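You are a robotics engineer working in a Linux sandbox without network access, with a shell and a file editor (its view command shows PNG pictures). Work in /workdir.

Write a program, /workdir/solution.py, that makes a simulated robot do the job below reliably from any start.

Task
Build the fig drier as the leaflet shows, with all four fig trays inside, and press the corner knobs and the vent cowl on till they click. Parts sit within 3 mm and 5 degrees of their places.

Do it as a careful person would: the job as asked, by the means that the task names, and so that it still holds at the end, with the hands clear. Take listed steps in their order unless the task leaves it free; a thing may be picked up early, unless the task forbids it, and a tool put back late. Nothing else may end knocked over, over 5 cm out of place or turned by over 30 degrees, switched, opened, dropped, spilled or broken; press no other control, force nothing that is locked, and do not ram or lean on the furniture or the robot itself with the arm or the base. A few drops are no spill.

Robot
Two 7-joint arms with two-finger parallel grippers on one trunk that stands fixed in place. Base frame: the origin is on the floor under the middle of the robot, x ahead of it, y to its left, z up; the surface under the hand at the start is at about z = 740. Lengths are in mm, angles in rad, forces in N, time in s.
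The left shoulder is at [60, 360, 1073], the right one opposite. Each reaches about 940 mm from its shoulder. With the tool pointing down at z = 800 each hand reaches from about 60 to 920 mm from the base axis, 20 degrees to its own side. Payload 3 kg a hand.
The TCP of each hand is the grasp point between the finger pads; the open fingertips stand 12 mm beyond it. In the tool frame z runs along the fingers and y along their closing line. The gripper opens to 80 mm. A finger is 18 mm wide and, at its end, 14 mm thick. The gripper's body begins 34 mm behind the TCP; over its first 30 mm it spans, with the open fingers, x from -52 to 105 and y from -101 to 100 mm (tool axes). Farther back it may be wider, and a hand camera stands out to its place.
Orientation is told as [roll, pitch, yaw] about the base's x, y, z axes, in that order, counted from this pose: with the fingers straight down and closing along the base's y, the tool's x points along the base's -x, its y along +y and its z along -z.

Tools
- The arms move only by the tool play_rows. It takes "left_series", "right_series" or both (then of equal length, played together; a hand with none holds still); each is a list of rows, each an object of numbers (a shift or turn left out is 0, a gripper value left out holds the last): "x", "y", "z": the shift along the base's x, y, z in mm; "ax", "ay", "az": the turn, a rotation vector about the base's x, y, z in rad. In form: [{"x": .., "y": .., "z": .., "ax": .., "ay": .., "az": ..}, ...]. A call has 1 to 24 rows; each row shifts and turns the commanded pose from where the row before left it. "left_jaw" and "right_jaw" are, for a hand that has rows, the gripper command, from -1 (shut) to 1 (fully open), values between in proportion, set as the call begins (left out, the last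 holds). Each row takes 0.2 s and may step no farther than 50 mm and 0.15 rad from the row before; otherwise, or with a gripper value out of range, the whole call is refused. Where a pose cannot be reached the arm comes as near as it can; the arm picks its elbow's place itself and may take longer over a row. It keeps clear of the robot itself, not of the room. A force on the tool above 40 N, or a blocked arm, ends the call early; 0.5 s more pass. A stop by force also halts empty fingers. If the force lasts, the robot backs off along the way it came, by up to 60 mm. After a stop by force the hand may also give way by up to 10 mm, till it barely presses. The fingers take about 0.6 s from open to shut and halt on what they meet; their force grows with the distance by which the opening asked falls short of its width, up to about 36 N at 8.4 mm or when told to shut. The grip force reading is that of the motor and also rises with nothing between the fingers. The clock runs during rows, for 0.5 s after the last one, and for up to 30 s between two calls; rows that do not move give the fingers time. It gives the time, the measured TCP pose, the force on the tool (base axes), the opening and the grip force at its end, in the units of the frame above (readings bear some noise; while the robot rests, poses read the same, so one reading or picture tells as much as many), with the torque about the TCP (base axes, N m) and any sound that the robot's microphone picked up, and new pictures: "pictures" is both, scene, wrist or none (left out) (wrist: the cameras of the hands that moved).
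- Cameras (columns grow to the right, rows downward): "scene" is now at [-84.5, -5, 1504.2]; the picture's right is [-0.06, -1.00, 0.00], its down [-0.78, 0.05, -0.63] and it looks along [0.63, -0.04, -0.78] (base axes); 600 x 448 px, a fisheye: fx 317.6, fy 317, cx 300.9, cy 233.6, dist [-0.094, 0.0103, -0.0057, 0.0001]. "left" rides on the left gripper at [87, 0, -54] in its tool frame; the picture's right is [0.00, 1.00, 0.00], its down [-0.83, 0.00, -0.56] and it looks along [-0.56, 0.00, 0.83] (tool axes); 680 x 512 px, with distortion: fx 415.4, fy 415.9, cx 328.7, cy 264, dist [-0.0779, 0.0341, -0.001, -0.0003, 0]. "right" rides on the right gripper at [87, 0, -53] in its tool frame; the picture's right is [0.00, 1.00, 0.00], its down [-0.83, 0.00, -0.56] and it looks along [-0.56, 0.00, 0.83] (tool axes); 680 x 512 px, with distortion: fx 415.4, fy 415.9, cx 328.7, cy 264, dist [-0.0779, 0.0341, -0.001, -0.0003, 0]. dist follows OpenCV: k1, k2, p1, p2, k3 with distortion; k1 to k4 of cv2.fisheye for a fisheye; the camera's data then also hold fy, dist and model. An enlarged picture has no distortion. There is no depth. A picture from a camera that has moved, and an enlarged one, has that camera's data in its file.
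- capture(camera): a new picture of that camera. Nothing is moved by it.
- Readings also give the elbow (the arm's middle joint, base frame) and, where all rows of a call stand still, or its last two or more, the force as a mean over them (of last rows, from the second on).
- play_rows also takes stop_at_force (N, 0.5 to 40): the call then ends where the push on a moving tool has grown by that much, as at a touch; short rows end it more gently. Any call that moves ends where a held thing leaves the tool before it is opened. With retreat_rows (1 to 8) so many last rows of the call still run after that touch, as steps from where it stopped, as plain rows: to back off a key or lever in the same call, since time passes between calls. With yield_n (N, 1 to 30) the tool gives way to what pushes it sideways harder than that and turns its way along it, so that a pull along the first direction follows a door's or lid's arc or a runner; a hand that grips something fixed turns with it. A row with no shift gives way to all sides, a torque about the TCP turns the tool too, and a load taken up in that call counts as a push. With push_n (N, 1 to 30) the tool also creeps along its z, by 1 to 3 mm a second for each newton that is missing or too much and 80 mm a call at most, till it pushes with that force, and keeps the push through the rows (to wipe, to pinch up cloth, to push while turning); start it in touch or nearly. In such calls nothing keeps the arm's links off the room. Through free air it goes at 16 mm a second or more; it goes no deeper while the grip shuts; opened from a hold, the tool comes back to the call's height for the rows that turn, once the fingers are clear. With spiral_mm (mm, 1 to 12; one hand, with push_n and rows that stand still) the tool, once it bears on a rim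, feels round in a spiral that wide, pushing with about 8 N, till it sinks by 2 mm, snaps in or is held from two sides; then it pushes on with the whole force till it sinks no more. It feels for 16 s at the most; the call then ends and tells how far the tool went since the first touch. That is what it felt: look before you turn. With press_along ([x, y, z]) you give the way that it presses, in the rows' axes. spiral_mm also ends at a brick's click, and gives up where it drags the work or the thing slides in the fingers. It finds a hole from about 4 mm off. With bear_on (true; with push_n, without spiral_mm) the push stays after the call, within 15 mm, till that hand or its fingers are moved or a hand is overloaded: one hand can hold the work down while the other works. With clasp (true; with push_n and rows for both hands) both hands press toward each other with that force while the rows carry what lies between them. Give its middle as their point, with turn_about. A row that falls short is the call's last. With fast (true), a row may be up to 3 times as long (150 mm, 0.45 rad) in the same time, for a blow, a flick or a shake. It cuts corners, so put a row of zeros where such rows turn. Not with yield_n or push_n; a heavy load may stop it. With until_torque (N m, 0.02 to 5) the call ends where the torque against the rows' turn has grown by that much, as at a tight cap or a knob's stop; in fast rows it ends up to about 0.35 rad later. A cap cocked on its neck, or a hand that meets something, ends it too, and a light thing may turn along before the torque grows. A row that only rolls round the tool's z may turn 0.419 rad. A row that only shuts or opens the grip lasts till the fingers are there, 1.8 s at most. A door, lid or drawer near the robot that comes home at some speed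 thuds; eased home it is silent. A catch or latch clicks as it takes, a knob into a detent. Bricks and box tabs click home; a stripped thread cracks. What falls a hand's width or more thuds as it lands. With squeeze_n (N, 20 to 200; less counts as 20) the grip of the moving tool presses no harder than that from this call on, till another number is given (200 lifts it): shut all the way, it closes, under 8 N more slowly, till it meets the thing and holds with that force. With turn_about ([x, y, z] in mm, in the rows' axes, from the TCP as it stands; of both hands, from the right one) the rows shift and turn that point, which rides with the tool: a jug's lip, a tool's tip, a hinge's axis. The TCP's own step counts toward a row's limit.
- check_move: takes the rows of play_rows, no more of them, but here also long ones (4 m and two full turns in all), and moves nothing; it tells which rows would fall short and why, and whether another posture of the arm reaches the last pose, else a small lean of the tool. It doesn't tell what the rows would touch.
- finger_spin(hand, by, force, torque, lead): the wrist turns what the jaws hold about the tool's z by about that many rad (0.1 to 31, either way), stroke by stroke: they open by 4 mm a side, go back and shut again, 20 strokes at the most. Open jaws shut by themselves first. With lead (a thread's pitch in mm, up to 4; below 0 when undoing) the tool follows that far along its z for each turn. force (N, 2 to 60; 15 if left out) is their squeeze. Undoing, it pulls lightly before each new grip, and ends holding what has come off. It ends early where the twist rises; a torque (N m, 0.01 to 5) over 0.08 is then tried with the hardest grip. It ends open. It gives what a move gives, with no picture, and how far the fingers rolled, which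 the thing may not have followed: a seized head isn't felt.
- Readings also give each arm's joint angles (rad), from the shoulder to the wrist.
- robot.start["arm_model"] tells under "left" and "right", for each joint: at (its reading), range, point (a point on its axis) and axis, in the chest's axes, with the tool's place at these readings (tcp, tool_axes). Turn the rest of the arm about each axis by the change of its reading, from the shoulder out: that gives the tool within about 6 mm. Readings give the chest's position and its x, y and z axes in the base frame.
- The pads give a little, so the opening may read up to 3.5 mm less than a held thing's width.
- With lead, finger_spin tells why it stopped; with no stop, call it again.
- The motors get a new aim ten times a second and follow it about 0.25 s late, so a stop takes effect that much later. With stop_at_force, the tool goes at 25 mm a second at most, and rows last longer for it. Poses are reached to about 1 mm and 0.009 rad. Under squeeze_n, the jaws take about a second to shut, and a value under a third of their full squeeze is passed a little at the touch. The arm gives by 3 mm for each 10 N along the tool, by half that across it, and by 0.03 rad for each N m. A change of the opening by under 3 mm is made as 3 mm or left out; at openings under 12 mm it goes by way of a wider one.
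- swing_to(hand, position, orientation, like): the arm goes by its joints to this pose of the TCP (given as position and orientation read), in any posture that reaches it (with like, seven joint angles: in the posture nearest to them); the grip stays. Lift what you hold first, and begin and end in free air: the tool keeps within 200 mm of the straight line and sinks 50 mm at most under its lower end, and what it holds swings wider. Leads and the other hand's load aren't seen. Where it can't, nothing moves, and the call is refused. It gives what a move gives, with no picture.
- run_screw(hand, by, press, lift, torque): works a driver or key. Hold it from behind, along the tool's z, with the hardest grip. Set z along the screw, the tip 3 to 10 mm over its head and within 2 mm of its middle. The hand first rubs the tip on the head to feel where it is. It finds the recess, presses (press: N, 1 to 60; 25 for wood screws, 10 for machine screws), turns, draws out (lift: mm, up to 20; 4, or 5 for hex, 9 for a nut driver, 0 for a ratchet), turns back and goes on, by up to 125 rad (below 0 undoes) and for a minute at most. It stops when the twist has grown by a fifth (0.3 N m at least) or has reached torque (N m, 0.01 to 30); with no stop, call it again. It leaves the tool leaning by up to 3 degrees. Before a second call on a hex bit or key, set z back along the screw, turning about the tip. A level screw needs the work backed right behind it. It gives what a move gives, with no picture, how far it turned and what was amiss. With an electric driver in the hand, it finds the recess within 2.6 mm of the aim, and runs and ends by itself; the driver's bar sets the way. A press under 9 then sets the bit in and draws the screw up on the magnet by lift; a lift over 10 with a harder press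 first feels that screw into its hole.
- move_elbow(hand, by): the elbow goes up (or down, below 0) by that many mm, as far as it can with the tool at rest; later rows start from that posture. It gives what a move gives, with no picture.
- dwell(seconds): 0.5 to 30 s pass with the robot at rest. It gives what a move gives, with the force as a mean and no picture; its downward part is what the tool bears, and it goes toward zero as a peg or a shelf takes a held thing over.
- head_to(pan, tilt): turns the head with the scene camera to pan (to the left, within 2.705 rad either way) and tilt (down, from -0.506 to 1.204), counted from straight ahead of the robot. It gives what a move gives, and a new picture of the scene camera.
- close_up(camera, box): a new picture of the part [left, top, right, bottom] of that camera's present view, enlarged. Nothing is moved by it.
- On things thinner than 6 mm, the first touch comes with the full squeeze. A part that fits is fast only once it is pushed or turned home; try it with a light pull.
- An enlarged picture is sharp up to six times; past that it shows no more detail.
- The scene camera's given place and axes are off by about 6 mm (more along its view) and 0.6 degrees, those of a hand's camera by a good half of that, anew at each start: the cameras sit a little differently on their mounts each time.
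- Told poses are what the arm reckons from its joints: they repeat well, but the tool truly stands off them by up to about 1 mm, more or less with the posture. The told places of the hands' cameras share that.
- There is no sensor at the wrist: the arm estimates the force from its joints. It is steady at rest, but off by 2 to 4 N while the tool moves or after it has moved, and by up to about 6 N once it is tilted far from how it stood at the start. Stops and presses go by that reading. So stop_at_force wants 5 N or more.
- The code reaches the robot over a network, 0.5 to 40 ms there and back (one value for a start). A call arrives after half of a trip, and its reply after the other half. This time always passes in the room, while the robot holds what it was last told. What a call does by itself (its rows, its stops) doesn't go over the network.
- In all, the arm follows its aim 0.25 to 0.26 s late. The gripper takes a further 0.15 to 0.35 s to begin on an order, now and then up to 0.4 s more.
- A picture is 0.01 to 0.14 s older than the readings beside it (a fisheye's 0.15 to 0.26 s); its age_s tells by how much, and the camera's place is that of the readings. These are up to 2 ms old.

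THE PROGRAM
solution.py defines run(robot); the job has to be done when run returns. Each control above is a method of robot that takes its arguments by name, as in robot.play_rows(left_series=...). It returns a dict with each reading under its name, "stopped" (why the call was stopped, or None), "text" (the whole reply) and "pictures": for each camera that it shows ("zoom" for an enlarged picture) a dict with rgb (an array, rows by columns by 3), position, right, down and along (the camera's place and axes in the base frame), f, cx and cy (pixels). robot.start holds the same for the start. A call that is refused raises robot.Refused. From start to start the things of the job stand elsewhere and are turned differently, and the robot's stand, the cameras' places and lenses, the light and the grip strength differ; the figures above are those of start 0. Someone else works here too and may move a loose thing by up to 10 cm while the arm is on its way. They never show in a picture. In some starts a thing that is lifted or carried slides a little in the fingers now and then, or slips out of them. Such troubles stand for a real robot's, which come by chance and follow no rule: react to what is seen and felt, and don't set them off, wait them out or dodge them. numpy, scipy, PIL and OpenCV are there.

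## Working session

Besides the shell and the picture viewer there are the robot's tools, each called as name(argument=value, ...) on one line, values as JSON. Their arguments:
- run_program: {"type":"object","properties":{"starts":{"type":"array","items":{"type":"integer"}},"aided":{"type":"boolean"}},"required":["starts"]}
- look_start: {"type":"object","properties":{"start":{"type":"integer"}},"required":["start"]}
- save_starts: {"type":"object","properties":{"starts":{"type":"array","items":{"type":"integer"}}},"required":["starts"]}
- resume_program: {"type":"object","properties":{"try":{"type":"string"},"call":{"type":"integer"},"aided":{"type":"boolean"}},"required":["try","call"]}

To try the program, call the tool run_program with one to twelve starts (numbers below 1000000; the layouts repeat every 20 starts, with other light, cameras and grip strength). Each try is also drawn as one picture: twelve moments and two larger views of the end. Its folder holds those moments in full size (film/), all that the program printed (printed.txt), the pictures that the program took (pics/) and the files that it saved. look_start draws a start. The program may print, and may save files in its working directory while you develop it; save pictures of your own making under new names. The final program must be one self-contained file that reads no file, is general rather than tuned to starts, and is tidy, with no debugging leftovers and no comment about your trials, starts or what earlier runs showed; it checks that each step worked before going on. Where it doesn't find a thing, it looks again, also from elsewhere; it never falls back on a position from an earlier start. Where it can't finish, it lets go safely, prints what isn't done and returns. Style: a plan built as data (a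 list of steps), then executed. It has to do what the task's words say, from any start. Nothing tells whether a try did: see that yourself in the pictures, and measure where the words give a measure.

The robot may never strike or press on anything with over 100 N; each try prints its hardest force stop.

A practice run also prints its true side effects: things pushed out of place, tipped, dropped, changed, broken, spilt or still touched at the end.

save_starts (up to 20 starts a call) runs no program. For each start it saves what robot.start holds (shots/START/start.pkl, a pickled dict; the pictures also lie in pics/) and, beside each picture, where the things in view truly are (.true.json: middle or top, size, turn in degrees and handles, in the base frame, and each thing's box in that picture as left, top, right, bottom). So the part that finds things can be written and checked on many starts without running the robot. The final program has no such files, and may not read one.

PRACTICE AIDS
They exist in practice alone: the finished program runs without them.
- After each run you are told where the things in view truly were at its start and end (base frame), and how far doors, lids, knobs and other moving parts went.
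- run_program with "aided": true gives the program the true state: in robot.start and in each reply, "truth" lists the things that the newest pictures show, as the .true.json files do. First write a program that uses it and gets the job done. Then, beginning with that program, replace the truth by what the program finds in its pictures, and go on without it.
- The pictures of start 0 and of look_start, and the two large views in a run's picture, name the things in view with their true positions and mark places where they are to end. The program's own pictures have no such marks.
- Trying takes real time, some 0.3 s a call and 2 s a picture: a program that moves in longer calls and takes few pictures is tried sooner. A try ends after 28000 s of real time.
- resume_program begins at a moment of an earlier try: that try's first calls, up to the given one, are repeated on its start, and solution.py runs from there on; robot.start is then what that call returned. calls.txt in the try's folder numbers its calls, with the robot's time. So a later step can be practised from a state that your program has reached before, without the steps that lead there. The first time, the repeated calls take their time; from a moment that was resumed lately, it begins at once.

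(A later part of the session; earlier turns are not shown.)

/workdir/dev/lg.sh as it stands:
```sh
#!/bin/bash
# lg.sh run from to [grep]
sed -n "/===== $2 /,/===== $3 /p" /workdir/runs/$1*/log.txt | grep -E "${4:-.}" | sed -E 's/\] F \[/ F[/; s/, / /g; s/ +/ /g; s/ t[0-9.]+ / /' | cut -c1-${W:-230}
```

run_program(starts=[40,41,42,43,44,45,46,47,48,49,50,51], aided=true)

```text
start 40: the program ran to its end; ended at 751 s after 411 calls; force stops 0; side effects: none; picture: runs/041_start40/film.png
truly, at the start (base frame, mm): drier base middle [759.0, -65.0, 749.0], turned 7.0 degrees; side frame middle [835.0, -236.0, 835.0], turned 90.0 degrees; side frame middle [835.0, -384.0, 835.0], turned -90.0 degrees; fly screen middle [835.0, -280.0, 815.0], turned 0.0 degrees; fly screen middle [835.0, -330.0, 815.0], turned 0.0 degrees; fig tray middle [616.0, 154.0, 749.0], turned -85.0 degrees; fig tray middle [615.0, 377.0, 749.0], turned 173.0 degrees; fig tray middle [798.0, 152.0, 749.0], turned 106.0 degrees; fig tray middle [828.0, 343.0, 749.0], turned -160.0 degrees; drier roof middle [623.0, -284.0, 752.0], turned -89.0 degrees; corner knob middle [552.0, -106.0, 750.0], turned -34.0 degrees; corner knob middle [921.0, -467.0, 750.0], turned 43.0 degrees; corner knob middle [580.0, -500.0, 750.0], turned 2.0 degrees; corner knob middle [827.0, -459.0, 750.0], turned 3.0 degrees; vent cowl middle [624.0, -561.0, 758.0], turned 54.0 degrees
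truly, at the end (base frame, mm): drier base middle [668.0, -65.0, 749.0], turned 7.0 degrees; side frame middle [592.0, -74.0, 831.0], turned -173.0 degrees; side frame middle [745.0, -56.0, 831.0], turned 6.0 degrees; fly screen middle [836.0, -299.0, 824.0], turned 0.0 degrees; fly screen middle [836.0, -330.0, 815.0], turned 0.0 degrees; fig tray middle [616.0, 154.0, 749.0], turned -85.0 degrees; fig tray middle [615.0, 377.0, 749.0], turned 173.0 degrees; fig tray middle [798.0, 152.0, 749.0], turned 106.0 degrees; fig tray middle [828.0, 343.0, 749.0], turned -160.0 degrees; drier roof middle [623.0, -284.0, 752.0], turned -89.0 degrees; corner knob middle [653.0, -429.0, 750.0], turned -55.0 degrees; corner knob middle [921.0, -467.0, 750.0], turned 43.0 degrees; corner knob middle [580.0, -500.0, 750.0], turned 2.0 degrees; corner knob middle [827.0, -459.0, 750.0], turned 3.0 degrees; vent cowl middle [624.0, -561.0, 758.0], turned 54.0 degrees
slide the back screen down: the fly screen slipped out of the fingers
slide the back screen down: the fingers missed the fly screen
slide the back screen down: the fingers missed the fly screen
slide the back screen down: the fingers missed the fly screen
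slide the back screen down: no fly screen can be reached
slide the back screen down: the fingers missed the fly screen
slide the back screen down: the fingers missed the fly screen
slide the back screen down: no fly screen can be reached
slide the back screen down: the fingers missed the fly screen
slide the back screen down: no fly screen can be reached
FAILED at 9 slide the back screen down

start 41: the program ran to its end; ended at 740 s after 553 calls; force stops 0; side effects: none; picture: runs/041_start41/film.png
truly, at the start (base frame, mm): drier base middle [789.0, -79.0, 749.0], turned 0.0 degrees; side frame middle [835.0, -236.0, 835.0], turned 90.0 degrees; side frame middle [835.0, -384.0, 835.0], turned -90.0 degrees; fly screen middle [835.0, -280.0, 815.0], turned 0.0 degrees; fly screen middle [835.0, -330.0, 815.0], turned 0.0 degrees; fig tray middle [590.0, 69.0, 749.0], turned 94.0 degrees; fig tray middle [630.0, 380.0, 749.0], turned -122.0 degrees; fig tray middle [811.0, 141.0, 749.0], turned 10.0 degrees; fig tray middle [862.0, 328.0, 749.0], turned -92.0 degrees; drier roof middle [630.0, -297.0, 752.0], turned -94.0 degrees; corner knob middle [567.0, -616.0, 750.0], turned 24.0 degrees; corner knob middle [564.0, -451.0, 750.0], turned 67.0 degrees; corner knob middle [747.0, -469.0, 750.0], turned 98.0 degrees; corner knob middle [698.0, -445.0, 750.0], turned 11.0 degrees; vent cowl middle [661.0, -514.0, 758.0], turned 132.0 degrees
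truly, at the end (base frame, mm): drier base middle [665.0, -78.0, 749.0], turned 0.0 degrees; side frame middle [587.0, -78.0, 831.0], turned -180.0 degrees; side frame middle [742.0, -77.0, 831.0], turned 0.0 degrees; fly screen middle [665.0, -145.0, 828.0], turned 1.0 degrees; fly screen middle [665.0, -10.0, 828.0], turned 0.0 degrees; fig tray middle [665.0, -77.0, 783.0], turned 0.0 degrees; fig tray middle [665.0, -77.0, 847.0], turned -179.0 degrees; fig tray middle [664.0, -77.0, 815.0], turned 1.0 degrees; fig tray middle [665.0, -78.0, 879.0], turned -179.0 degrees; drier roof middle [664.0, -78.0, 912.0], turned 0.0 degrees; corner knob middle [581.0, -146.0, 918.0], turned 69.0 degrees; corner knob middle [748.0, -145.0, 918.0], turned 88.0 degrees; corner knob middle [581.0, -10.0, 918.0], turned 142.0 degrees; corner knob middle [748.0, -9.0, 918.0], turned 56.0 degrees; vent cowl middle [664.0, -78.0, 932.0], turned -178.0 degrees
built

start 42: the program ran to its end; ended at 751 s after 551 calls; force stops 0; side effects: none; picture: runs/041_start42/film.png
truly, at the start (base frame, mm): drier base middle [748.0, -75.0, 749.0], turned 2.0 degrees; side frame middle [835.0, -236.0, 835.0], turned 90.0 degrees; side frame middle [835.0, -384.0, 835.0], turned -90.0 degrees; fly screen middle [835.0, -280.0, 815.0], turned 0.0 degrees; fly screen middle [835.0, -330.0, 815.0], turned 0.0 degrees; fig tray middle [606.0, 149.0, 749.0], turned 96.0 degrees; fig tray middle [649.0, 458.0, 749.0], turned 0.0 degrees; fig tray middle [834.0, 125.0, 749.0], turned -86.0 degrees; fig tray middle [824.0, 348.0, 749.0], turned 23.0 degrees; drier roof middle [641.0, -288.0, 752.0], turned -89.0 degrees; corner knob middle [564.0, -513.0, 750.0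], turned -105.0 degrees; corner knob middle [523.0, -193.0, 750.0], turned -57.0 degrees; corner knob middle [799.0, -498.0, 750.0], turned 96.0 degrees; corner knob middle [556.0, -430.0, 750.0], turned 45.0 degrees; vent cowl middle [800.0, -574.0, 758.0], turned -63.0 degrees
truly, at the end (base frame, mm): drier base middle [700.0, -112.0, 749.0], turned 0.0 degrees; side frame middle [622.0, -111.0, 831.0], turned -180.0 degrees; side frame middle [778.0, -112.0, 831.0], turned 0.0 degrees; fly screen middle [700.0, -178.0, 828.0], turned 0.0 degrees; fly screen middle [700.0, -45.0, 828.0], turned 0.0 degrees; fig tray middle [701.0, -111.0, 783.0], turned 180.0 degrees; fig tray middle [700.0, -112.0, 847.0], turned 0.0 degrees; fig tray middle [700.0, -112.0, 879.0], turned 180.0 degrees; fig tray middle [700.0, -111.0, 815.0], turned 0.0 degrees; drier roof middle [700.0, -113.0, 912.0], turned 0.0 degrees; corner knob middle [616.0, -179.0, 918.0], turned -66.0 degrees; corner knob middle [784.0, -44.0, 918.0], turned -53.0 degrees; corner knob middle [616.0, -43.0, 918.0], turned 141.0 degrees; vent cowl middle [700.0, -113.0, 932.0], turned -31.0 degrees
built

start 43: the program ran to its end; ended at 1090 s after 681 calls; force stops 0; side effects: none; picture: runs/041_start43/film.png
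truly, at the start (base frame, mm): drier base middle [716.0, -26.0, 749.0], turned 179.0 degrees; side frame middle [835.0, -186.0, 835.0], turned 90.0 degrees; side frame middle [835.0, -334.0, 835.0], turned -90.0 degrees; fly screen middle [835.0, -230.0, 815.0], turned 0.0 degrees; fly screen middle [835.0, -280.0, 815.0], turned 0.0 degrees; fig tray middle [636.0, 225.0, 749.0], turned -14.0 degrees; fig tray middle [634.0, 460.0, 749.0], turned -5.0 degrees; fig tray middle [827.0, 243.0, 749.0], turned 134.0 degrees; fig tray middle [823.0, 440.0, 749.0], turned 22.0 degrees; drier roof middle [634.0, -235.0, 752.0], turned -90.0 degrees; corner knob middle [552.0, -378.0, 750.0], turned -145.0 degrees; corner knob middle [741.0, -146.0, 750.0], turned 92.0 degrees; corner knob middle [524.0, -274.0, 750.0], turned 78.0 degrees; corner knob middle [728.0, -485.0, 750.0], turned -159.0 degrees; vent cowl middle [647.0, -441.0, 758.0], turned -91.0 degrees
truly, at the end (base frame, mm): drier base middle [645.0, 21.0, 749.0], turned 178.0 degrees; side frame middle [568.0, 24.0, 831.0], turned 178.0 degrees; side frame middle [722.0, 19.0, 831.0], turned -2.0 degrees; fly screen middle [647.0, 89.0, 828.0], turned -2.0 degrees; fig tray middle [645.0, 22.0, 783.0], turned -2.0 degrees; fig tray middle [646.0, 22.0, 879.0], turned -1.0 degrees; fig tray middle [645.0, 21.0, 815.0], turned 178.0 degrees; fig tray middle [644.0, 21.0, 847.0], turned -2.0 degrees; drier roof middle [645.0, 21.0, 912.0], turned 178.0 degrees; corner knob middle [564.0, 93.0, 918.0], turned -101.0 degrees; corner knob middle [726.0, -49.0, 918.0], turned 154.0 degrees; corner knob middle [731.0, 87.0, 918.0], turned 122.0 degrees; corner knob middle [560.0, -43.0, 918.0], turned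 -114.0 degrees; vent cowl middle [645.0, 21.0, 932.0], turned -61.0 degrees
clear a place to build at: the fingers missed the corner knob
clear a place to build at: the fig tray is not where it was
built

start 44: the program ran to its end; ended at 1026 s after 644 calls; force stops 0; side effects: none; picture: runs/041_start44/film.png
truly, at the start (base frame, mm): drier base middle [813.0, -26.0, 749.0], turned -87.0 degrees; side frame middle [835.0, -236.0, 835.0], turned 90.0 degrees; side frame middle [835.0, -384.0, 835.0], turned -90.0 degrees; fly screen middle [835.0, -280.0, 815.0], turned 0.0 degrees; fly screen middle [835.0, -330.0, 815.0], turned 0.0 degrees; fig tray middle [656.0, 210.0, 749.0], turned 3.0 degrees; fig tray middle [614.0, 392.0, 749.0], turned 163.0 degrees; fig tray middle [836.0, 195.0, 749.0], turned 25.0 degrees; fig tray middle [829.0, 401.0, 749.0], turned 58.0 degrees; drier roof middle [616.0, -285.0, 752.0], turned -89.0 degrees; corner knob middle [887.0, -523.0, 750.0], turned -66.0 degrees; corner knob middle [673.0, -149.0, 750.0], turned 38.0 degrees; corner knob middle [746.0, -478.0, 750.0], turned -140.0 degrees; corner knob middle [731.0, -583.0, 750.0], turned 13.0 degrees; vent cowl middle [601.0, -443.0, 758.0], turned 9.0 degrees
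truly, at the end (base frame, mm): drier base middle [676.0, -53.0, 749.0], turned -88.0 degrees; side frame middle [673.0, 25.0, 831.0], turned 92.0 degrees; side frame middle [680.0, -130.0, 831.0], turned -88.0 degrees; fly screen middle [743.0, -50.0, 828.0], turned 92.0 degrees; fly screen middle [609.0, -55.0, 828.0], turned 92.0 degrees; fig tray middle [676.0, -52.0, 783.0], turned -88.0 degrees; fig tray middle [677.0, -53.0, 815.0], turned 92.0 degrees; fig tray middle [678.0, -53.0, 847.0], turned 92.0 degrees; fig tray middle [677.0, -55.0, 879.0], turned -88.0 degrees; drier roof middle [677.0, -53.0, 912.0], turned -88.0 degrees; corner knob middle [919.0, -598.0, 750.0], turned -44.0 degrees; corner knob middle [605.0, 28.0, 918.0], turned 6.0 degrees; corner knob middle [612.0, -140.0, 918.0], turned 49.0 degrees; vent cowl middle [601.0, -443.0, 758.0], turned 9.0 degrees
slide the back screen down: the fly screen slipped out of the fingers
slide fig tray 4 in: the fig tray slipped out of the fingers
press corner knob 4 on till it clicks: the corner knob is not where it was
press corner knob 4 on till it clicks: no corner knob can be reached
press corner knob 4 on till it clicks: no corner knob can be reached
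press corner knob 4 on till it clicks: no corner knob can be reached
press corner knob 4 on till it clicks: no corner knob can be reached
press corner knob 4 on till it clicks: no corner knob can be reached
press corner knob 4 on till it clicks: no corner knob can be reached
press corner knob 4 on till it clicks: no corner knob can be reached
press corner knob 4 on till it clicks: no corner knob can be reached
press corner knob 4 on till it clicks: no corner knob can be reached
FAILED at 19 press corner knob 4 on till it clicks

start 45: the program ran to its end; ended at 875 s after 606 calls; force stops 0; side effects: none; picture: runs/041_start45/film.png
truly, at the start (base frame, mm): drier base middle [709.0, 5.0, 749.0], turned -95.0 degrees; side frame middle [835.0, -186.0, 835.0], turned 90.0 degrees; side frame middle [835.0, -334.0, 835.0], turned -90.0 degrees; fly screen middle [835.0, -230.0, 815.0], turned 0.0 degrees; fly screen middle [835.0, -280.0, 815.0], turned 0.0 degrees; fig tray middle [643.0, 236.0, 749.0], turned -83.0 degrees; fig tray middle [632.0, 434.0, 749.0], turned 146.0 degrees; fig tray middle [818.0, 231.0, 749.0], turned -103.0 degrees; fig tray middle [834.0, 445.0, 749.0], turned 106.0 degrees; drier roof middle [618.0, -231.0, 752.0], turned -91.0 degrees; corner knob middle [567.0, 34.0, 750.0], turned 42.0 degrees; corner knob middle [605.0, -439.0, 750.0], turned -177.0 degrees; corner knob middle [747.0, -421.0, 750.0], turned 39.0 degrees; corner knob middle [804.0, -476.0, 750.0], turned 35.0 degrees; vent cowl middle [659.0, -384.0, 758.0], turned 81.0 degrees
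truly, at the end (base frame, mm): drier base middle [644.0, 4.0, 749.0], turned -96.0 degrees; side frame middle [652.0, 81.0, 831.0], turned 84.0 degrees; side frame middle [636.0, -73.0, 831.0], turned -96.0 degrees; fly screen middle [578.0, 11.0, 828.0], turned 84.0 degrees; fly screen middle [711.0, -3.0, 828.0], turned 84.0 degrees; fig tray middle [645.0, 4.0, 783.0], turned -96.0 degrees; fig tray middle [644.0, 3.0, 815.0], turned 84.0 degrees; fig tray middle [644.0, 5.0, 847.0], turned -96.0 degrees; fig tray middle [645.0, 3.0, 879.0], turned 84.0 degrees; drier roof middle [644.0, 4.0, 912.0], turned -96.0 degrees; corner knob middle [586.0, 95.0, 918.0], turned 48.0 degrees; corner knob middle [568.0, -72.0, 918.0], turned -149.0 degrees; corner knob middle [721.0, 80.0, 918.0], turned 91.0 degrees; vent cowl middle [644.0, 4.0, 932.0], turned 118.0 degrees
slide fig tray 3 in: the fig tray slipped out of the fingers
built

start 46: the program ran to its end; ended at 774 s after 577 calls; force stops 0; side effects: none; picture: runs/041_start46/film.png
truly, at the start (base frame, mm): drier base middle [651.0, 92.0, 749.0], turned -89.0 degrees; side frame middle [835.0, -86.0, 835.0], turned 90.0 degrees; side frame middle [835.0, -234.0, 835.0], turned -90.0 degrees; fly screen middle [835.0, -130.0, 815.0], turned 0.0 degrees; fly screen middle [835.0, -180.0, 815.0], turned 0.0 degrees; fig tray middle [649.0, 317.0, 749.0], turned 6.0 degrees; fig tray middle [609.0, 487.0, 749.0], turned 23.0 degrees; fig tray middle [842.0, 302.0, 749.0], turned -176.0 degrees; fig tray middle [835.0, 526.0, 749.0], turned 67.0 degrees; drier roof middle [634.0, -135.0, 752.0], turned -90.0 degrees; corner knob middle [698.0, -496.0, 750.0], turned 59.0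 degrees; corner knob middle [614.0, -334.0, 750.0], turned 144.0 degrees; corner knob middle [540.0, -302.0, 750.0], turned 66.0 degrees; corner knob middle [619.0, -287.0, 750.0], turned 139.0 degrees; vent cowl middle [859.0, -329.0, 758.0], turned 156.0 degrees
truly, at the end (base frame, mm): drier base middle [611.0, 94.0, 749.0], turned -90.0 degrees; side frame middle [611.0, 172.0, 831.0], turned 90.0 degrees; side frame middle [612.0, 17.0, 831.0], turned -90.0 degrees; fly screen middle [544.0, 95.0, 828.0], turned 90.0 degrees; fig tray middle [612.0, 95.0, 815.0], turned 90.0 degrees; fig tray middle [613.0, 95.0, 783.0], turned -90.0 degrees; fig tray middle [612.0, 94.0, 879.0], turned -90.0 degrees; fig tray middle [612.0, 94.0, 847.0], turned 90.0 degrees; drier roof middle [612.0, 95.0, 912.0], turned -90.0 degrees; corner knob middle [680.0, 11.0, 918.0], turned 106.0 degrees; corner knob middle [544.0, 11.0, 918.0], turned -171.0 degrees; corner knob middle [543.0, 178.0, 918.0], turned 106.0 degrees; corner knob middle [679.0, 178.0, 918.0], turned 146.0 degrees; vent cowl middle [612.0, 95.0, 932.0], turned -154.0 degrees
set the roof on the pegs: the drier roof is not where it was
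press corner knob 3 on till it clicks: it sticks on the way in
built

start 47: the program ran to its end; ended at 745 s after 558 calls; force stops 0; side effects: none; picture: runs/041_start47/film.png
truly, at the start (base frame, mm): drier base middle [786.0, 49.0, 749.0], turned 172.0 degrees; side frame middle [835.0, -136.0, 835.0], turned 90.0 degrees; side frame middle [835.0, -284.0, 835.0], turned -90.0 degrees; fly screen middle [835.0, -180.0, 815.0], turned 0.0 degrees; fly screen middle [835.0, -230.0, 815.0], turned 0.0 degrees; fig tray middle [615.0, 251.0, 749.0], turned -99.0 degrees; fig tray middle [638.0, 439.0, 749.0], turned -3.0 degrees; fig tray middle [814.0, 263.0, 749.0], turned -118.0 degrees; fig tray middle [810.0, 507.0, 749.0], turned -88.0 degrees; drier roof middle [632.0, -196.0, 752.0], turned -82.0 degrees; corner knob middle [723.0, -344.0, 750.0], turned 140.0 degrees; corner knob middle [581.0, -344.0, 750.0], turned 85.0 degrees; corner knob middle [827.0, -350.0, 750.0], turned 79.0 degrees; corner knob middle [628.0, -368.0, 750.0], turned -177.0 degrees; vent cowl middle [674.0, -454.0, 758.0], turned 56.0 degrees
truly, at the end (base frame, mm): drier base middle [652.0, 39.0, 749.0], turned 172.0 degrees; side frame middle [576.0, 50.0, 831.0], turned 172.0 degrees; side frame middle [728.0, 29.0, 831.0], turned -8.0 degrees; fly screen middle [662.0, 105.0, 828.0], turned -8.0 degrees; fly screen middle [643.0, -27.0, 828.0], turned -8.0 degrees; fig tray middle [651.0, 39.0, 815.0], turned -8.0 degrees; fig tray middle [652.0, 39.0, 783.0], turned -8.0 degrees; fig tray middle [653.0, 40.0, 847.0], turned 172.0 degrees; fig tray middle [653.0, 39.0, 879.0], turned 172.0 degrees; drier roof middle [652.0, 40.0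, 912.0], turned -8.0 degrees; corner knob middle [725.0, -40.0, 918.0], turned 154.0 degrees; corner knob middle [744.0, 95.0, 918.0], turned 119.0 degrees; corner knob middle [560.0, -17.0, 918.0], turned -174.0 degrees; corner knob middle [579.0, 118.0, 918.0], turned -143.0 degrees; vent cowl middle [652.0, 40.0, 932.0], turned 109.0 degrees
built

start 48: the program ran to its end; ended at 847 s after 594 calls; force stops 0; side effects: none; picture: runs/041_start48/film.png
truly, at the start (base frame, mm): drier base middle [802.0, -10.0, 749.0], turned -91.0 degrees; side frame middle [835.0, -186.0, 835.0], turned 90.0 degrees; side frame middle [835.0, -334.0, 835.0], turned -90.0 degrees; fly screen middle [835.0, -230.0, 815.0], turned 0.0 degrees; fly screen middle [835.0, -280.0, 815.0], turned 0.0 degrees; fig tray middle [660.0, 209.0, 749.0], turned 170.0 degrees; fig tray middle [614.0, 375.0, 749.0], turned -177.0 degrees; fig tray middle [877.0, 202.0, 749.0], turned 91.0 degrees; fig tray middle [808.0, 387.0, 749.0], turned -99.0 degrees; drier roof middle [649.0, -253.0, 752.0], turned -88.0 degrees; corner knob middle [715.0, -576.0, 750.0], turned -77.0 degrees; corner knob middle [524.0, -379.0, 750.0], turned -53.0 degrees; corner knob middle [564.0, -429.0, 750.0], turned 75.0 degrees; corner knob middle [831.0, -438.0, 750.0], turned 118.0 degrees; vent cowl middle [669.0, -413.0, 758.0], turned 162.0 degrees
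truly, at the end (base frame, mm): drier base middle [664.0, -18.0, 749.0], turned -94.0 degrees; side frame middle [670.0, 59.0, 831.0], turned 86.0 degrees; side frame middle [659.0, -95.0, 831.0], turned -94.0 degrees; fly screen middle [597.0, -13.0, 828.0], turned 86.0 degrees; fly screen middle [731.0, -22.0, 828.0], turned 86.0 degrees; fig tray middle [665.0, -18.0, 879.0], turned -94.0 degrees; fig tray middle [664.0, -18.0, 783.0], turned 86.0 degrees; fig tray middle [665.0, -17.0, 815.0], turned 86.0 degrees; fig tray middle [664.0, -18.0, 847.0], turned -94.0 degrees; drier roof middle [664.0, -18.0, 912.0], turned -94.0 degrees; corner knob middle [603.0, 70.0, 918.0], turned 1.0 degrees; corner knob middle [738.0, 60.0, 918.0], turned 105.0 degrees; corner knob middle [590.0, -96.0, 918.0], turned 154.0 degrees; vent cowl middle [664.0, -18.0, 932.0], turned -173.0 degrees
press corner knob 1 on till it clicks: the corner knob is not where it was
press the vent cowl on till it clicks: the vent cowl is not where it was
press the vent cowl on till it clicks: the vent cowl is not where it was
built

start 49: the program ran to its end; ended at 1036 s after 723 calls; force stops 0; side effects: none; picture: runs/041_start49/film.png
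truly, at the start (base frame, mm): drier base middle [865.0, -41.0, 749.0], turned -1.0 degrees; side frame middle [835.0, -186.0, 835.0], turned 90.0 degrees; side frame middle [835.0, -334.0, 835.0], turned -90.0 degrees; fly screen middle [835.0, -230.0, 815.0], turned 0.0 degrees; fly screen middle [835.0, -280.0, 815.0], turned 0.0 degrees; fig tray middle [586.0, 148.0, 749.0], turned 83.0 degrees; fig tray middle [623.0, 350.0, 749.0], turned -122.0 degrees; fig tray middle [827.0, 189.0, 749.0], turned -112.0 degrees; fig tray middle [836.0, 372.0, 749.0], turned -83.0 degrees; drier roof middle [648.0, -199.0, 752.0], turned -91.0 degrees; corner knob middle [708.0, -422.0, 750.0], turned 74.0 degrees; corner knob middle [629.0, -331.0, 750.0], turned -73.0 degrees; corner knob middle [688.0, -534.0, 750.0], turned -91.0 degrees; corner knob middle [667.0, -376.0, 750.0], turned -45.0 degrees; vent cowl middle [891.0, -473.0, 758.0], turned 64.0 degrees
truly, at the end (base frame, mm): drier base middle [619.0, 13.0, 749.0], turned -1.0 degrees; side frame middle [542.0, 16.0, 831.0], turned 178.0 degrees; side frame middle [696.0, 12.0, 831.0], turned -1.0 degrees; fly screen middle [621.0, 80.0, 828.0], turned -1.0 degrees; fig tray middle [618.0, 14.0, 847.0], turned 178.0 degrees; fig tray middle [618.0, 14.0, 815.0], turned 179.0 degrees; fig tray middle [618.0, 15.0, 783.0], turned 178.0 degrees; fig tray middle [618.0, 14.0, 879.0], turned 179.0 degrees; drier roof middle [619.0, 14.0, 912.0], turned -1.0 degrees; corner knob middle [537.0, 84.0, 918.0], turned 117.0 degrees; corner knob middle [704.0, 80.0, 918.0], turned -50.0 degrees; corner knob middle [533.0, -52.0, 918.0], turned -42.0 degrees; corner knob middle [701.0, -56.0, 918.0], turned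 -20.0 degrees; vent cowl middle [619.0, 14.0, 932.0], turned 106.0 degrees
clear a place to build at: the fig tray slipped out of the fingers
slide the back screen down: the fly screen slipped out of the fingers
slide fig tray 3 in: the fig tray is not where it was
built

start 50: the program ran to its end; ended at 750 s after 552 calls; force stops 0; side effects: none; picture: runs/041_start50/film.png
truly, at the start (base frame, mm): drier base middle [791.0, 110.0, 749.0], turned -4.0 degrees; side frame middle [835.0, -86.0, 835.0], turned 90.0 degrees; side frame middle [835.0, -234.0, 835.0], turned -90.0 degrees; fly screen middle [835.0, -130.0, 815.0], turned 0.0 degrees; fly screen middle [835.0, -180.0, 815.0], turned 0.0 degrees; fig tray middle [628.0, 323.0, 749.0], turned -26.0 degrees; fig tray middle [611.0, 510.0, 749.0], turned 104.0 degrees; fig tray middle [844.0, 341.0, 749.0], turned -87.0 degrees; fig tray middle [824.0, 537.0, 749.0], turned -57.0 degrees; drier roof middle [634.0, -170.0, 752.0], turned -87.0 degrees; corner knob middle [637.0, -347.0, 750.0], turned -68.0 degrees; corner knob middle [828.0, -332.0, 750.0], turned 22.0 degrees; corner knob middle [781.0, -335.0, 750.0], turned -162.0 degrees; corner knob middle [671.0, -401.0, 750.0], turned -142.0 degrees; vent cowl middle [828.0, -399.0, 758.0], turned -22.0 degrees
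truly, at the end (base frame, mm): drier base middle [641.0, 63.0, 749.0], turned -2.0 degrees; side frame middle [564.0, 66.0, 831.0], turned 177.0 degrees; side frame middle [718.0, 61.0, 831.0], turned -2.0 degrees; fly screen middle [643.0, 131.0, 828.0], turned -2.0 degrees; fly screen middle [638.0, -4.0, 828.0], turned -2.0 degrees; fig tray middle [642.0, 64.0, 783.0], turned -3.0 degrees; fig tray middle [641.0, 64.0, 847.0], turned -2.0 degrees; fig tray middle [641.0, 64.0, 815.0], turned 178.0 degrees; fig tray middle [642.0, 65.0, 879.0], turned 178.0 degrees; drier roof middle [641.0, 64.0, 912.0], turned -2.0 degrees; corner knob middle [727.0, 128.0, 918.0], turned -29.0 degrees; corner knob middle [554.0, -1.0, 918.0], turned 99.0 degrees; corner knob middle [721.0, -8.0, 918.0], turned -140.0 degrees; corner knob middle [560.0, 135.0, 918.0], turned -102.0 degrees; vent cowl middle [641.0, 64.0, 932.0], turned 30.0 degrees
built

start 51: the program ran to its end; ended at 800 s after 569 calls; force stops 0; side effects: none; picture: runs/041_start51/film.png
truly, at the start (base frame, mm): drier base middle [779.0, 99.0, 749.0], turned -87.0 degrees; side frame middle [835.0, -86.0, 835.0], turned 90.0 degrees; side frame middle [835.0, -234.0, 835.0], turned -90.0 degrees; fly screen middle [835.0, -130.0, 815.0], turned 0.0 degrees; fly screen middle [835.0, -180.0, 815.0], turned 0.0 degrees; fig tray middle [625.0, 357.0, 749.0], turned -124.0 degrees; fig tray middle [626.0, 550.0, 749.0], turned -26.0 degrees; fig tray middle [853.0, 328.0, 749.0], turned 137.0 degrees; fig tray middle [854.0, 595.0, 749.0], turned 119.0 degrees; drier roof middle [650.0, -148.0, 752.0], turned -88.0 degrees; corner knob middle [927.0, -348.0, 750.0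], turned 116.0 degrees; corner knob middle [762.0, -334.0, 750.0], turned -147.0 degrees; corner knob middle [626.0, -442.0, 750.0], turned -136.0 degrees; corner knob middle [625.0, -369.0, 750.0], turned -58.0 degrees; vent cowl middle [564.0, -327.0, 758.0], turned -55.0 degrees
truly, at the end (base frame, mm): drier base middle [618.0, 77.0, 749.0], turned -88.0 degrees; side frame middle [615.0, 154.0, 831.0], turned 92.0 degrees; side frame middle [621.0, 0.0, 831.0], turned -88.0 degrees; fly screen middle [551.0, 74.0, 828.0], turned 92.0 degrees; fig tray middle [618.0, 76.0, 815.0], turned -88.0 degrees; fig tray middle [618.0, 77.0, 847.0], turned -88.0 degrees; fig tray middle [618.0, 78.0, 783.0], turned 92.0 degrees; fig tray middle [619.0, 77.0, 879.0], turned 92.0 degrees; drier roof middle [618.0, 77.0, 912.0], turned -88.0 degrees; corner knob middle [547.0, 158.0, 918.0], turned -108.0 degrees; corner knob middle [553.0, -9.0, 918.0], turned -101.0 degrees; corner knob middle [683.0, 163.0, 918.0], turned -14.0 degrees; vent cowl middle [618.0, 77.0, 932.0], turned -24.0 degrees
slide fig tray 1 in: the fig tray is not where it was
built
```

```bash
cd /workdir; dev/lg.sh 041_start40 9 10 | cut -c1-230 | head -90
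```

```text
156 ===== 9 slide the back screen down 316s
157 set_jaws<pick r 2 [0. 0. 0.] -> [753.5 -76.3 928.8] [-0.002 -0.067 1.681 F[1.9 1.0 0.1] w 80.0 
158 cross<travel r 15 [ 2.6 -228.3 211.7] -> [755.7 -305.0 1141.2] [0.005 -0.003 0.004 F[0.7 0.0 -0.2] w 80.0 
159 locate rack [63.2 63.0 63.7 64.0 60.5 57.2 63.9 62.7 63.7 63.2] [835.1 -305.4 738.7 0.0 0.4 89.8] d [-1.4 0.1 -0.9 -0.2 0.6 -0.3]
160 set_jaws<pick r 2 [0. 0. 0.] -> [755.8 -304.9 1141.1] [0.005 -0.003 0.006 F[0.5 0.1 -0.5] w 29.8 
161 cross<travel r 8 [ 80.2 25.2 -169. ] -> [836.8 -280.4 972.2] [-0.009 0.005 -0.003 F[-0.8 0.4 -1.3] w 29.8 
162 cross<travel r 2 [ -0.8 0.7 -53.6] -> [835.6 -279.2 918.6] [0.0 0.005 -0.012 F[-1.4 0.9 -1.2] w 29.8 
162 grip right fly screen 0 tilt 0.01
163 fit sight<close_on SCREEN q=0.82 [836.2 -280.3 744.1 -0.1 -0.1 89.8] d [0.1 -0.9 0.5 -0.3 -0.2 -0.0] true [835.0 -280.0] z745.0 yaw0.0 tilt0
164 settle<close_on r 1 [ 0.3 -1.1 -8.5] -> [836.6 -280.1 907.9] [0.0 -0.003 -0.003 F[-0.2 2.2 -2.3] w 29.8 
165 settle<close_on r 1 [-1. 0. 2.] -> [835.7 -280.0 910.7] [0.0 -0.005 -0.003 F[0.8 1.4 -2.1] w 29.8 
166 settle<close_on r 1 [ 0. 0. -1.] -> [835.1 -280.9 910.7] [0.0 -0.005 -0.003 F[1.1 1.7 -1.9] w 29.8 
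167 settle<close_on r 1 [ 1. 1. -1.] -> [836.0 -279.8 909.4] [0.0 -0.003 -0.003 F[1.1 2.4 -1.2] w 29.8 
168 settle<close_on r 1 [0. 0. 1.] -> [836.1 -279.5 910.6] [0.0 -0.003 -0.003 F[1.3 2.5 -1.2] w 29.8 
169 feel<close_on r 7 [ 0. -0. -26.] -> [836.3 -279.5 884.9] [0.0 -0.003 -0.003 F[1.2 0.7 1.5] w 29.8 
170 set_jaws<close_on r 2 [0. 0. 0.] -> [836.4 -279.5 885.0] [0.0 -0.003 -0.003 F[1.2 0.6 1.6] w 6.8 
171 pick<fetch r 3 [ 0. 0. 30.] -> [835.9 -279.8 914.4] [0.0 -0.003 -0.003 F[0.2 1.2 -0.3] w 0.0 STOP stopped in row 3 (right hand): the held thing left the tool; the commanded pose is now the measured one 
172 set_jaws<let_go r 2 [0. 0. 0.] -> [835.9 -279.8 914.4] [0.0 -0.003 -0.003 F[0.1 1.4 -0.4] w 30.1 
172 !!! slide the back screen down: the fly screen slipped out of the fingers
173 set_jaws<views_around r 2 [0. 0. 0.] -> [835.9 -279.8 914.4] [0.0 -0.003 -0.003 F[0.1 1.3 -0.4] w 79.7 
174 cross<travel r 11 [-74.4 104.3 148.1] -> [761.3 -175.8 1062.2] [-0.002 -0.202 -0.951 F[1.7 1.5 1.2] w 79.7 
176 cross<travel r 10 [ -53.5 -104. 0.3] -> [708.5 -278.8 1063.3] [0.003 -0.2 0.002 F[0.3 3.6 0.8] w 79.7 
178 cross<travel r 10 [ 53. -105.3 -0.8] -> [761.0 -384.7 1062.1] [-0.002 -0.203 0.95 F[0.4 0.5 -1.6] w 79.7 
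179 views recover 3 from call 172 [836.1 -279.8 789.9]
180 cross<travel r 17 [ 1.9 179.4 38.3] -> [763.2 -205.9 1099.9] [0.0 -0.193 -0.958 F[0.7 2.1 0.6] w 79.7 
182 cross<travel r 10 [ -53.9 -103.8 0.5] -> [708.1 -309.2 1101.2] [-0.001 -0.204 0.009 F[1.9 2.6 -0.7] w 79.7 
184 cross<travel r 10 [ 54.9 -104.8 -0.8] -> [763.9 -413.9 1100.4] [0.002 -0.199 0.951 F[1.2 2.6 0.4] w 79.7 
185 views inspect 3 from call 179 [837.6 -309.7 827.9]
185 !!! inspect fly screen True q [67.9 66.0 65.9 44.0] mid [829.6 -302.9 816.0] tilt 90 true [836.0 -306.0] z757.0 yaw0.0 tilt23 9s
186 cross<withdraw r 14 [-433.9 -206.1 -50.4] -> [328.6 -620.4 1048.7] [0.004 -0.002 -0.003 F[0.3 0.5 -0.6] w 79.7 
187 cross<withdraw l 15 [-184.5 432.1 -160.5] -> [330.7 620.0 1049.9] [-0.002 0.002 0.002 F[0.4 -0.5 -1.7] w 80.0 
188 set_jaws<pick r 2 [0. 0. 0.] -> [329.2 -620.1 1049.7] [0.001 0.002 -0.002 F[0.1 0.9 -1.5] w 34.1 
189 cross<withdraw l 15 [ 177.3 -433.8 161.2] -> [508.0 187.2 1210.7] [0.0 -0.45 -1.0 F[1.0 1.1 -0.5] w 80.0 
190 cross<travel r 17 [500.5 273.2 -66.5] -> [830.1 -347.0 983.7] [0.4 0.0 -0.003 F[0.1 0.5 0.2] w 34.1 
191 cross<travel r 2 [ -0.4 0.1 -64.7] -> [829.9 -346.5 918.2] [0.401 0.004 -0.003 F[0.7 -0.1 -0.9] w 34.1 
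191 grip right fly screen 71 tilt 0.40
192 fit sight<close_on SCREEN q=0.87 [899.1 -303.4 814.1 -52.3 -78.4 52.0] d [-0.9 1.5 0.5 -0.1 -0.0 0.3] true [836.0 -306.0] z757.0 yaw0.0 tilt23
193 settle<close_on r 1 [-0.8 3.4 -9.1] -> [828.6 -342.5 909.2] [0.402 0.003 -0.009 F[-0.1 1.2 -0.5] w 34.1 
194 feel<close_on r 7 [ 0. 10.1 -24. ] -> [829.1 -333.3 885.7] [0.402 0.005 -0.01 F[1.5 2.0 0.0] w 34.1 
195 set_jaws<close_on r 2 [0. 0. 0.] -> [829.5 -335.0 885.5] [0.391 0.0 -0.005 F[1.5 -1.4 0.8] w 18.0 
196 set_jaws<close_on r 2 [0. 0. 0.] -> [829.3 -333.5 885.4] [0.401 0.0 -0.012 F[-0.3 1.4 0.6] w 34.1 
197 close_on<close_on r 3 [ -0.2 -17.6 41.4] -> [828.0 -351.2 926.9] [0.401 0.0 -0.011 F[0.8 -0.1 -0.8] w 34.1 
197 !!! slide the back screen down: the fingers missed the fly screen
198 set_jaws<views_around r 2 [0. 0. 0.] -> [828.6 -350.9 926.3] [0.401 0.0 -0.011 F[1.8 0.5 -0.1] w 80.0 
199 cross<travel r 13 [-74.1 152.2 136.2] -> [755.5 -199.2 1062.7] [-0.002 -0.197 -0.951 F[-0.1 2.9 -0.1] w 80.0 
201 cross<travel r 10 [ -54.7 -103.9 -0.2] -> [700.1 -302.8 1062.8] [0.007 -0.199 0.0 F[2.8 1.2 -1.2] w 80.0 
203 cross<travel r 10 [ 54.4 -104.6 -0.3] -> [753.9 -406.8 1062.8] [-0.004 -0.206 0.956 F[0.6 1.7 -0.7] w 80.0 
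204 views recover 3 from call 197 [829.1 -303.0 789.9]
205 cross<travel r 17 [ 6.9 203.3 40.3] -> [760.5 -204.8 1103.4] [0.002 -0.2 -0.958 F[0.6 1.3 0.3] w 80.0 
207 cross<travel r 10 [ -53.3 -103.1 -0.3] -> [706.8 -307.7 1102.7] [0.001 -0.199 0.005 F[0.9 2.0 -1.6] w 80.0 
209 cross<travel r 10 [ 54.1 -104.5 0.4] -> [761.5 -412.2 1102.5] [-0.002 -0.195 0.949 F[1.5 1.1 -0.6] w 80.0 
210 views inspect 3 from call 204 [835.5 -307.8 830.5]
210 !!! inspect fly screen True q [68.9 68.9 68.4 68.2] mid [830.5 -302.1 816.7] tilt 90 true [836.0 -305.0] z757.0 yaw0.0 tilt22 13s
211 cross<withdraw r 14 [-431.5 -207.8 -52.5] -> [329.6 -619.4 1050.4] [0.004 0.0 0.002 F[-0.1 1.4 -1.1] w 80.0 
212 cross<withdraw l 15 [-178. 432.8 -160.7] -> [330.2 618.4 1049.2] [-0.003 0.0 0.0 F[-0.4 0.8 -1.1] w 80.0 
213 set_jaws<pick r 2 [0. 0. 0.] -> [330.0 -619.4 1050.8] [0.002 0.004 0.003 F[0.1 0.9 -0.4] w 34.4 
214 cross<withdraw l 15 [ 177.8 -432.2 161.9] -> [507.6 185.5 1212.2] [0.003 -0.452 -1.002 F[0.7 -1.5 -1.5] w 80.0 
215 cross<travel r 24 [442.6 243.5 -68.1] -> [771.2 -375.9 983.3] [-0.316 -0.126 2.802 F[-0.1 1.3 0.8] w 34.4 
216 cross<travel r 3 [57.7 31.8 0. ] -> [828.8 -344.7 982.9] [-0.382 -0.003 3.136 F[0.6 0.1 0.1] w 34.4 
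217 cross<travel r 2 [ 1.5 0.5 -62.4] -> [830.3 -343.8 921.7] [-0.393 0.0 -3.14 F[0.0 1.1 0.7] w 34.4 
217 grip right fly screen 70 tilt 0.39
218 fit sight<close_on SCREEN q=0.72 [900.3 -301.9 816.0 -52.4 -78.0 53.1] d [0.1 0.8 0.2 0.7 -0.1 0.0] true [836.0 -305.0] z757.0 yaw0.0 tilt22
219 settle<close_on r 1 [ 1. 3.1 -9.6] -> [831.5 -340.5 911.3] [-0.384 -0.011 -3.14 F[1.8 1.3 -1.0] w 34.4 
220 settle<close_on r 1 [0. 0. 1.] -> [831.5 -340.7 912.1] [-0.384 -0.011 -3.142 F[1.5 1.7 -0.9] w 34.4 
221 feel<close_on r 7 [ -0.3 9.8 -24.1] -> [831.8 -330.3 887.9] [-0.384 -0.011 -3.142 F[0.5 2.1 -0.6] w 34.4 
222 set_jaws<close_on r 2 [0. 0. 0.] -> [832.2 -331.7 888.8] [-0.37 -0.01 3.14 F[0.6 0.3 0.9] w 17.1 
223 set_jaws<close_on r 2 [0. 0. 0.] -> [832.2 -331.1 887.9] [-0.378 -0.01 3.14 F[0.4 2.3 -0.2] w 33.8 
224 close_on<close_on r 4 [ 0.4 -16.6 41.8] -> [831.7 -347.9 930.2] [-0.378 -0.01 3.14 F[1.3 1.4 -0.4] w 33.8 
224 !!! slide the back screen down: the fingers missed the fly screen
225 set_jaws<views_around r 2 [0. 0. 0.] -> [831.6 -347.5 930.1] [-0.378 -0.01 3.14 F[1.8 1.6 0.4] w 80.0 
226 cross<travel r 24 [-49.1 96.9 85.7] -> [783.7 -250.7 1016.3] [-0.018 -0.081 0.487 F[0.3 1.5 -0.9] w 80.0 
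227 cross<travel r 12 [-26.8 52.9 46.7] -> [757.0 -197.8 1063.4] [0.0 -0.206 -0.951 F[0.6 2.7 -1.4] w 80.0 
229 cross<travel r 10 [ -55. -104.3 -0.9] -> [702.2 -302.7 1062.5] [-0.005 -0.201 0.007 F[1.9 2.4 -1.5] w 80.0 
231 cross<travel r 10 [ 53.5 -103.7 -0. ] -> [754.8 -404.6 1062.0] [0.004 -0.192 0.944 F[1.3 1.8 -2.5] w 80.0 
232 views recover 3 from call 224 [830.3 -302.1 789.9]
233 cross<travel r 17 [ 7.8 204.8 41.7] -> [763.1 -201.7 1104.0] [-0.001 -0.199 -0.955 F[2.7 0.4 -0.9] w 80.0 
235 cross<travel r 10 [ -54.1 -102.5 -0.3] -> [709.2 -303.2 1103.2] [-0.003 -0.202 0.01 F[1.7 3.4 -1.4] w 80.0 
237 cross<travel r 10 [ 53.4 -105.3 0.5] -> [762.6 -408.9 1104.2] [0.002 -0.199 0.95 F[0.7 1.2 -0.4] w 80.0 
238 views inspect 3 from call 232 [837.2 -304.2 831.1]
238 !!! inspect fly screen True q [72.0 70.9 70.8 50.9] mid [830.4 -300.1 816.7] tilt 90 true [836.0 -303.0] z756.0 yaw0.0 tilt20 9s
239 cross<withdraw r 14 [-432.6 -211.1 -54.2] -> [329.2 -619.4 1049.8] [-0.002 -0.005 -0.003 F[1.8 2.4 -1.1] w 80.0 
240 cross<withdraw l 15 [-177.6 434.5 -162.2] -> [329.0 620.0 1049.4] [-0.002 0.002 -0.005 F[1.3 -0.6 -0.4] w 80.0 
241 set_jaws<pick r 2 [0. 0. 0.] -> [329.4 -619.3 1049.8] [-0.002 -0.004 0.0 F[2.0 2.4 -1.1] w 34.4 
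242 cross<withdraw l 15 [ 179. -433.8 161.7] -> [509.1 186.5 1210.5] [0.002 -0.454 -0.995 F[-0.3 -0.3 -0.6] w 80.0 
243 cross<travel r 17 [501. 280.4 -67.9] -> [830.1 -339.7 981.6] [0.351 0.009 -0.003 F[1.9 2.1 -0.6] w 34.4 
244 cross<travel r 2 [ 0.3 0.8 -59.9] -> [830.1 -338.8 922.1] [0.361 -0.003 -0.01 F[0.0 1.7 0.1] w 34.4 
244 grip right fly screen 71 tilt 0.35
245 fit sight<close_on SCREEN q=0.86 [900.2 -299.6 814.2 -54.2 -77.4 54.3] d [-0.1 2.4 0.2 0.2 -0.1 0.2] true [836.0 -303.0] z756.0 yaw0.0 tilt20
246 settle<close_on r 1 [ 0.4 3.8 -10.9] -> [830.8 -334.7 910.8] [0.353 0.007 -0.002 F[0.8 3.1 -1.2] w 34.4 
247 feel<close_on r 7 [ -0.1 8.9 -24.4] -> [831.4 -325.8 886.9] [0.353 0.007 -0.002 F[1.2 1.7 0.6] w 34.4 
```

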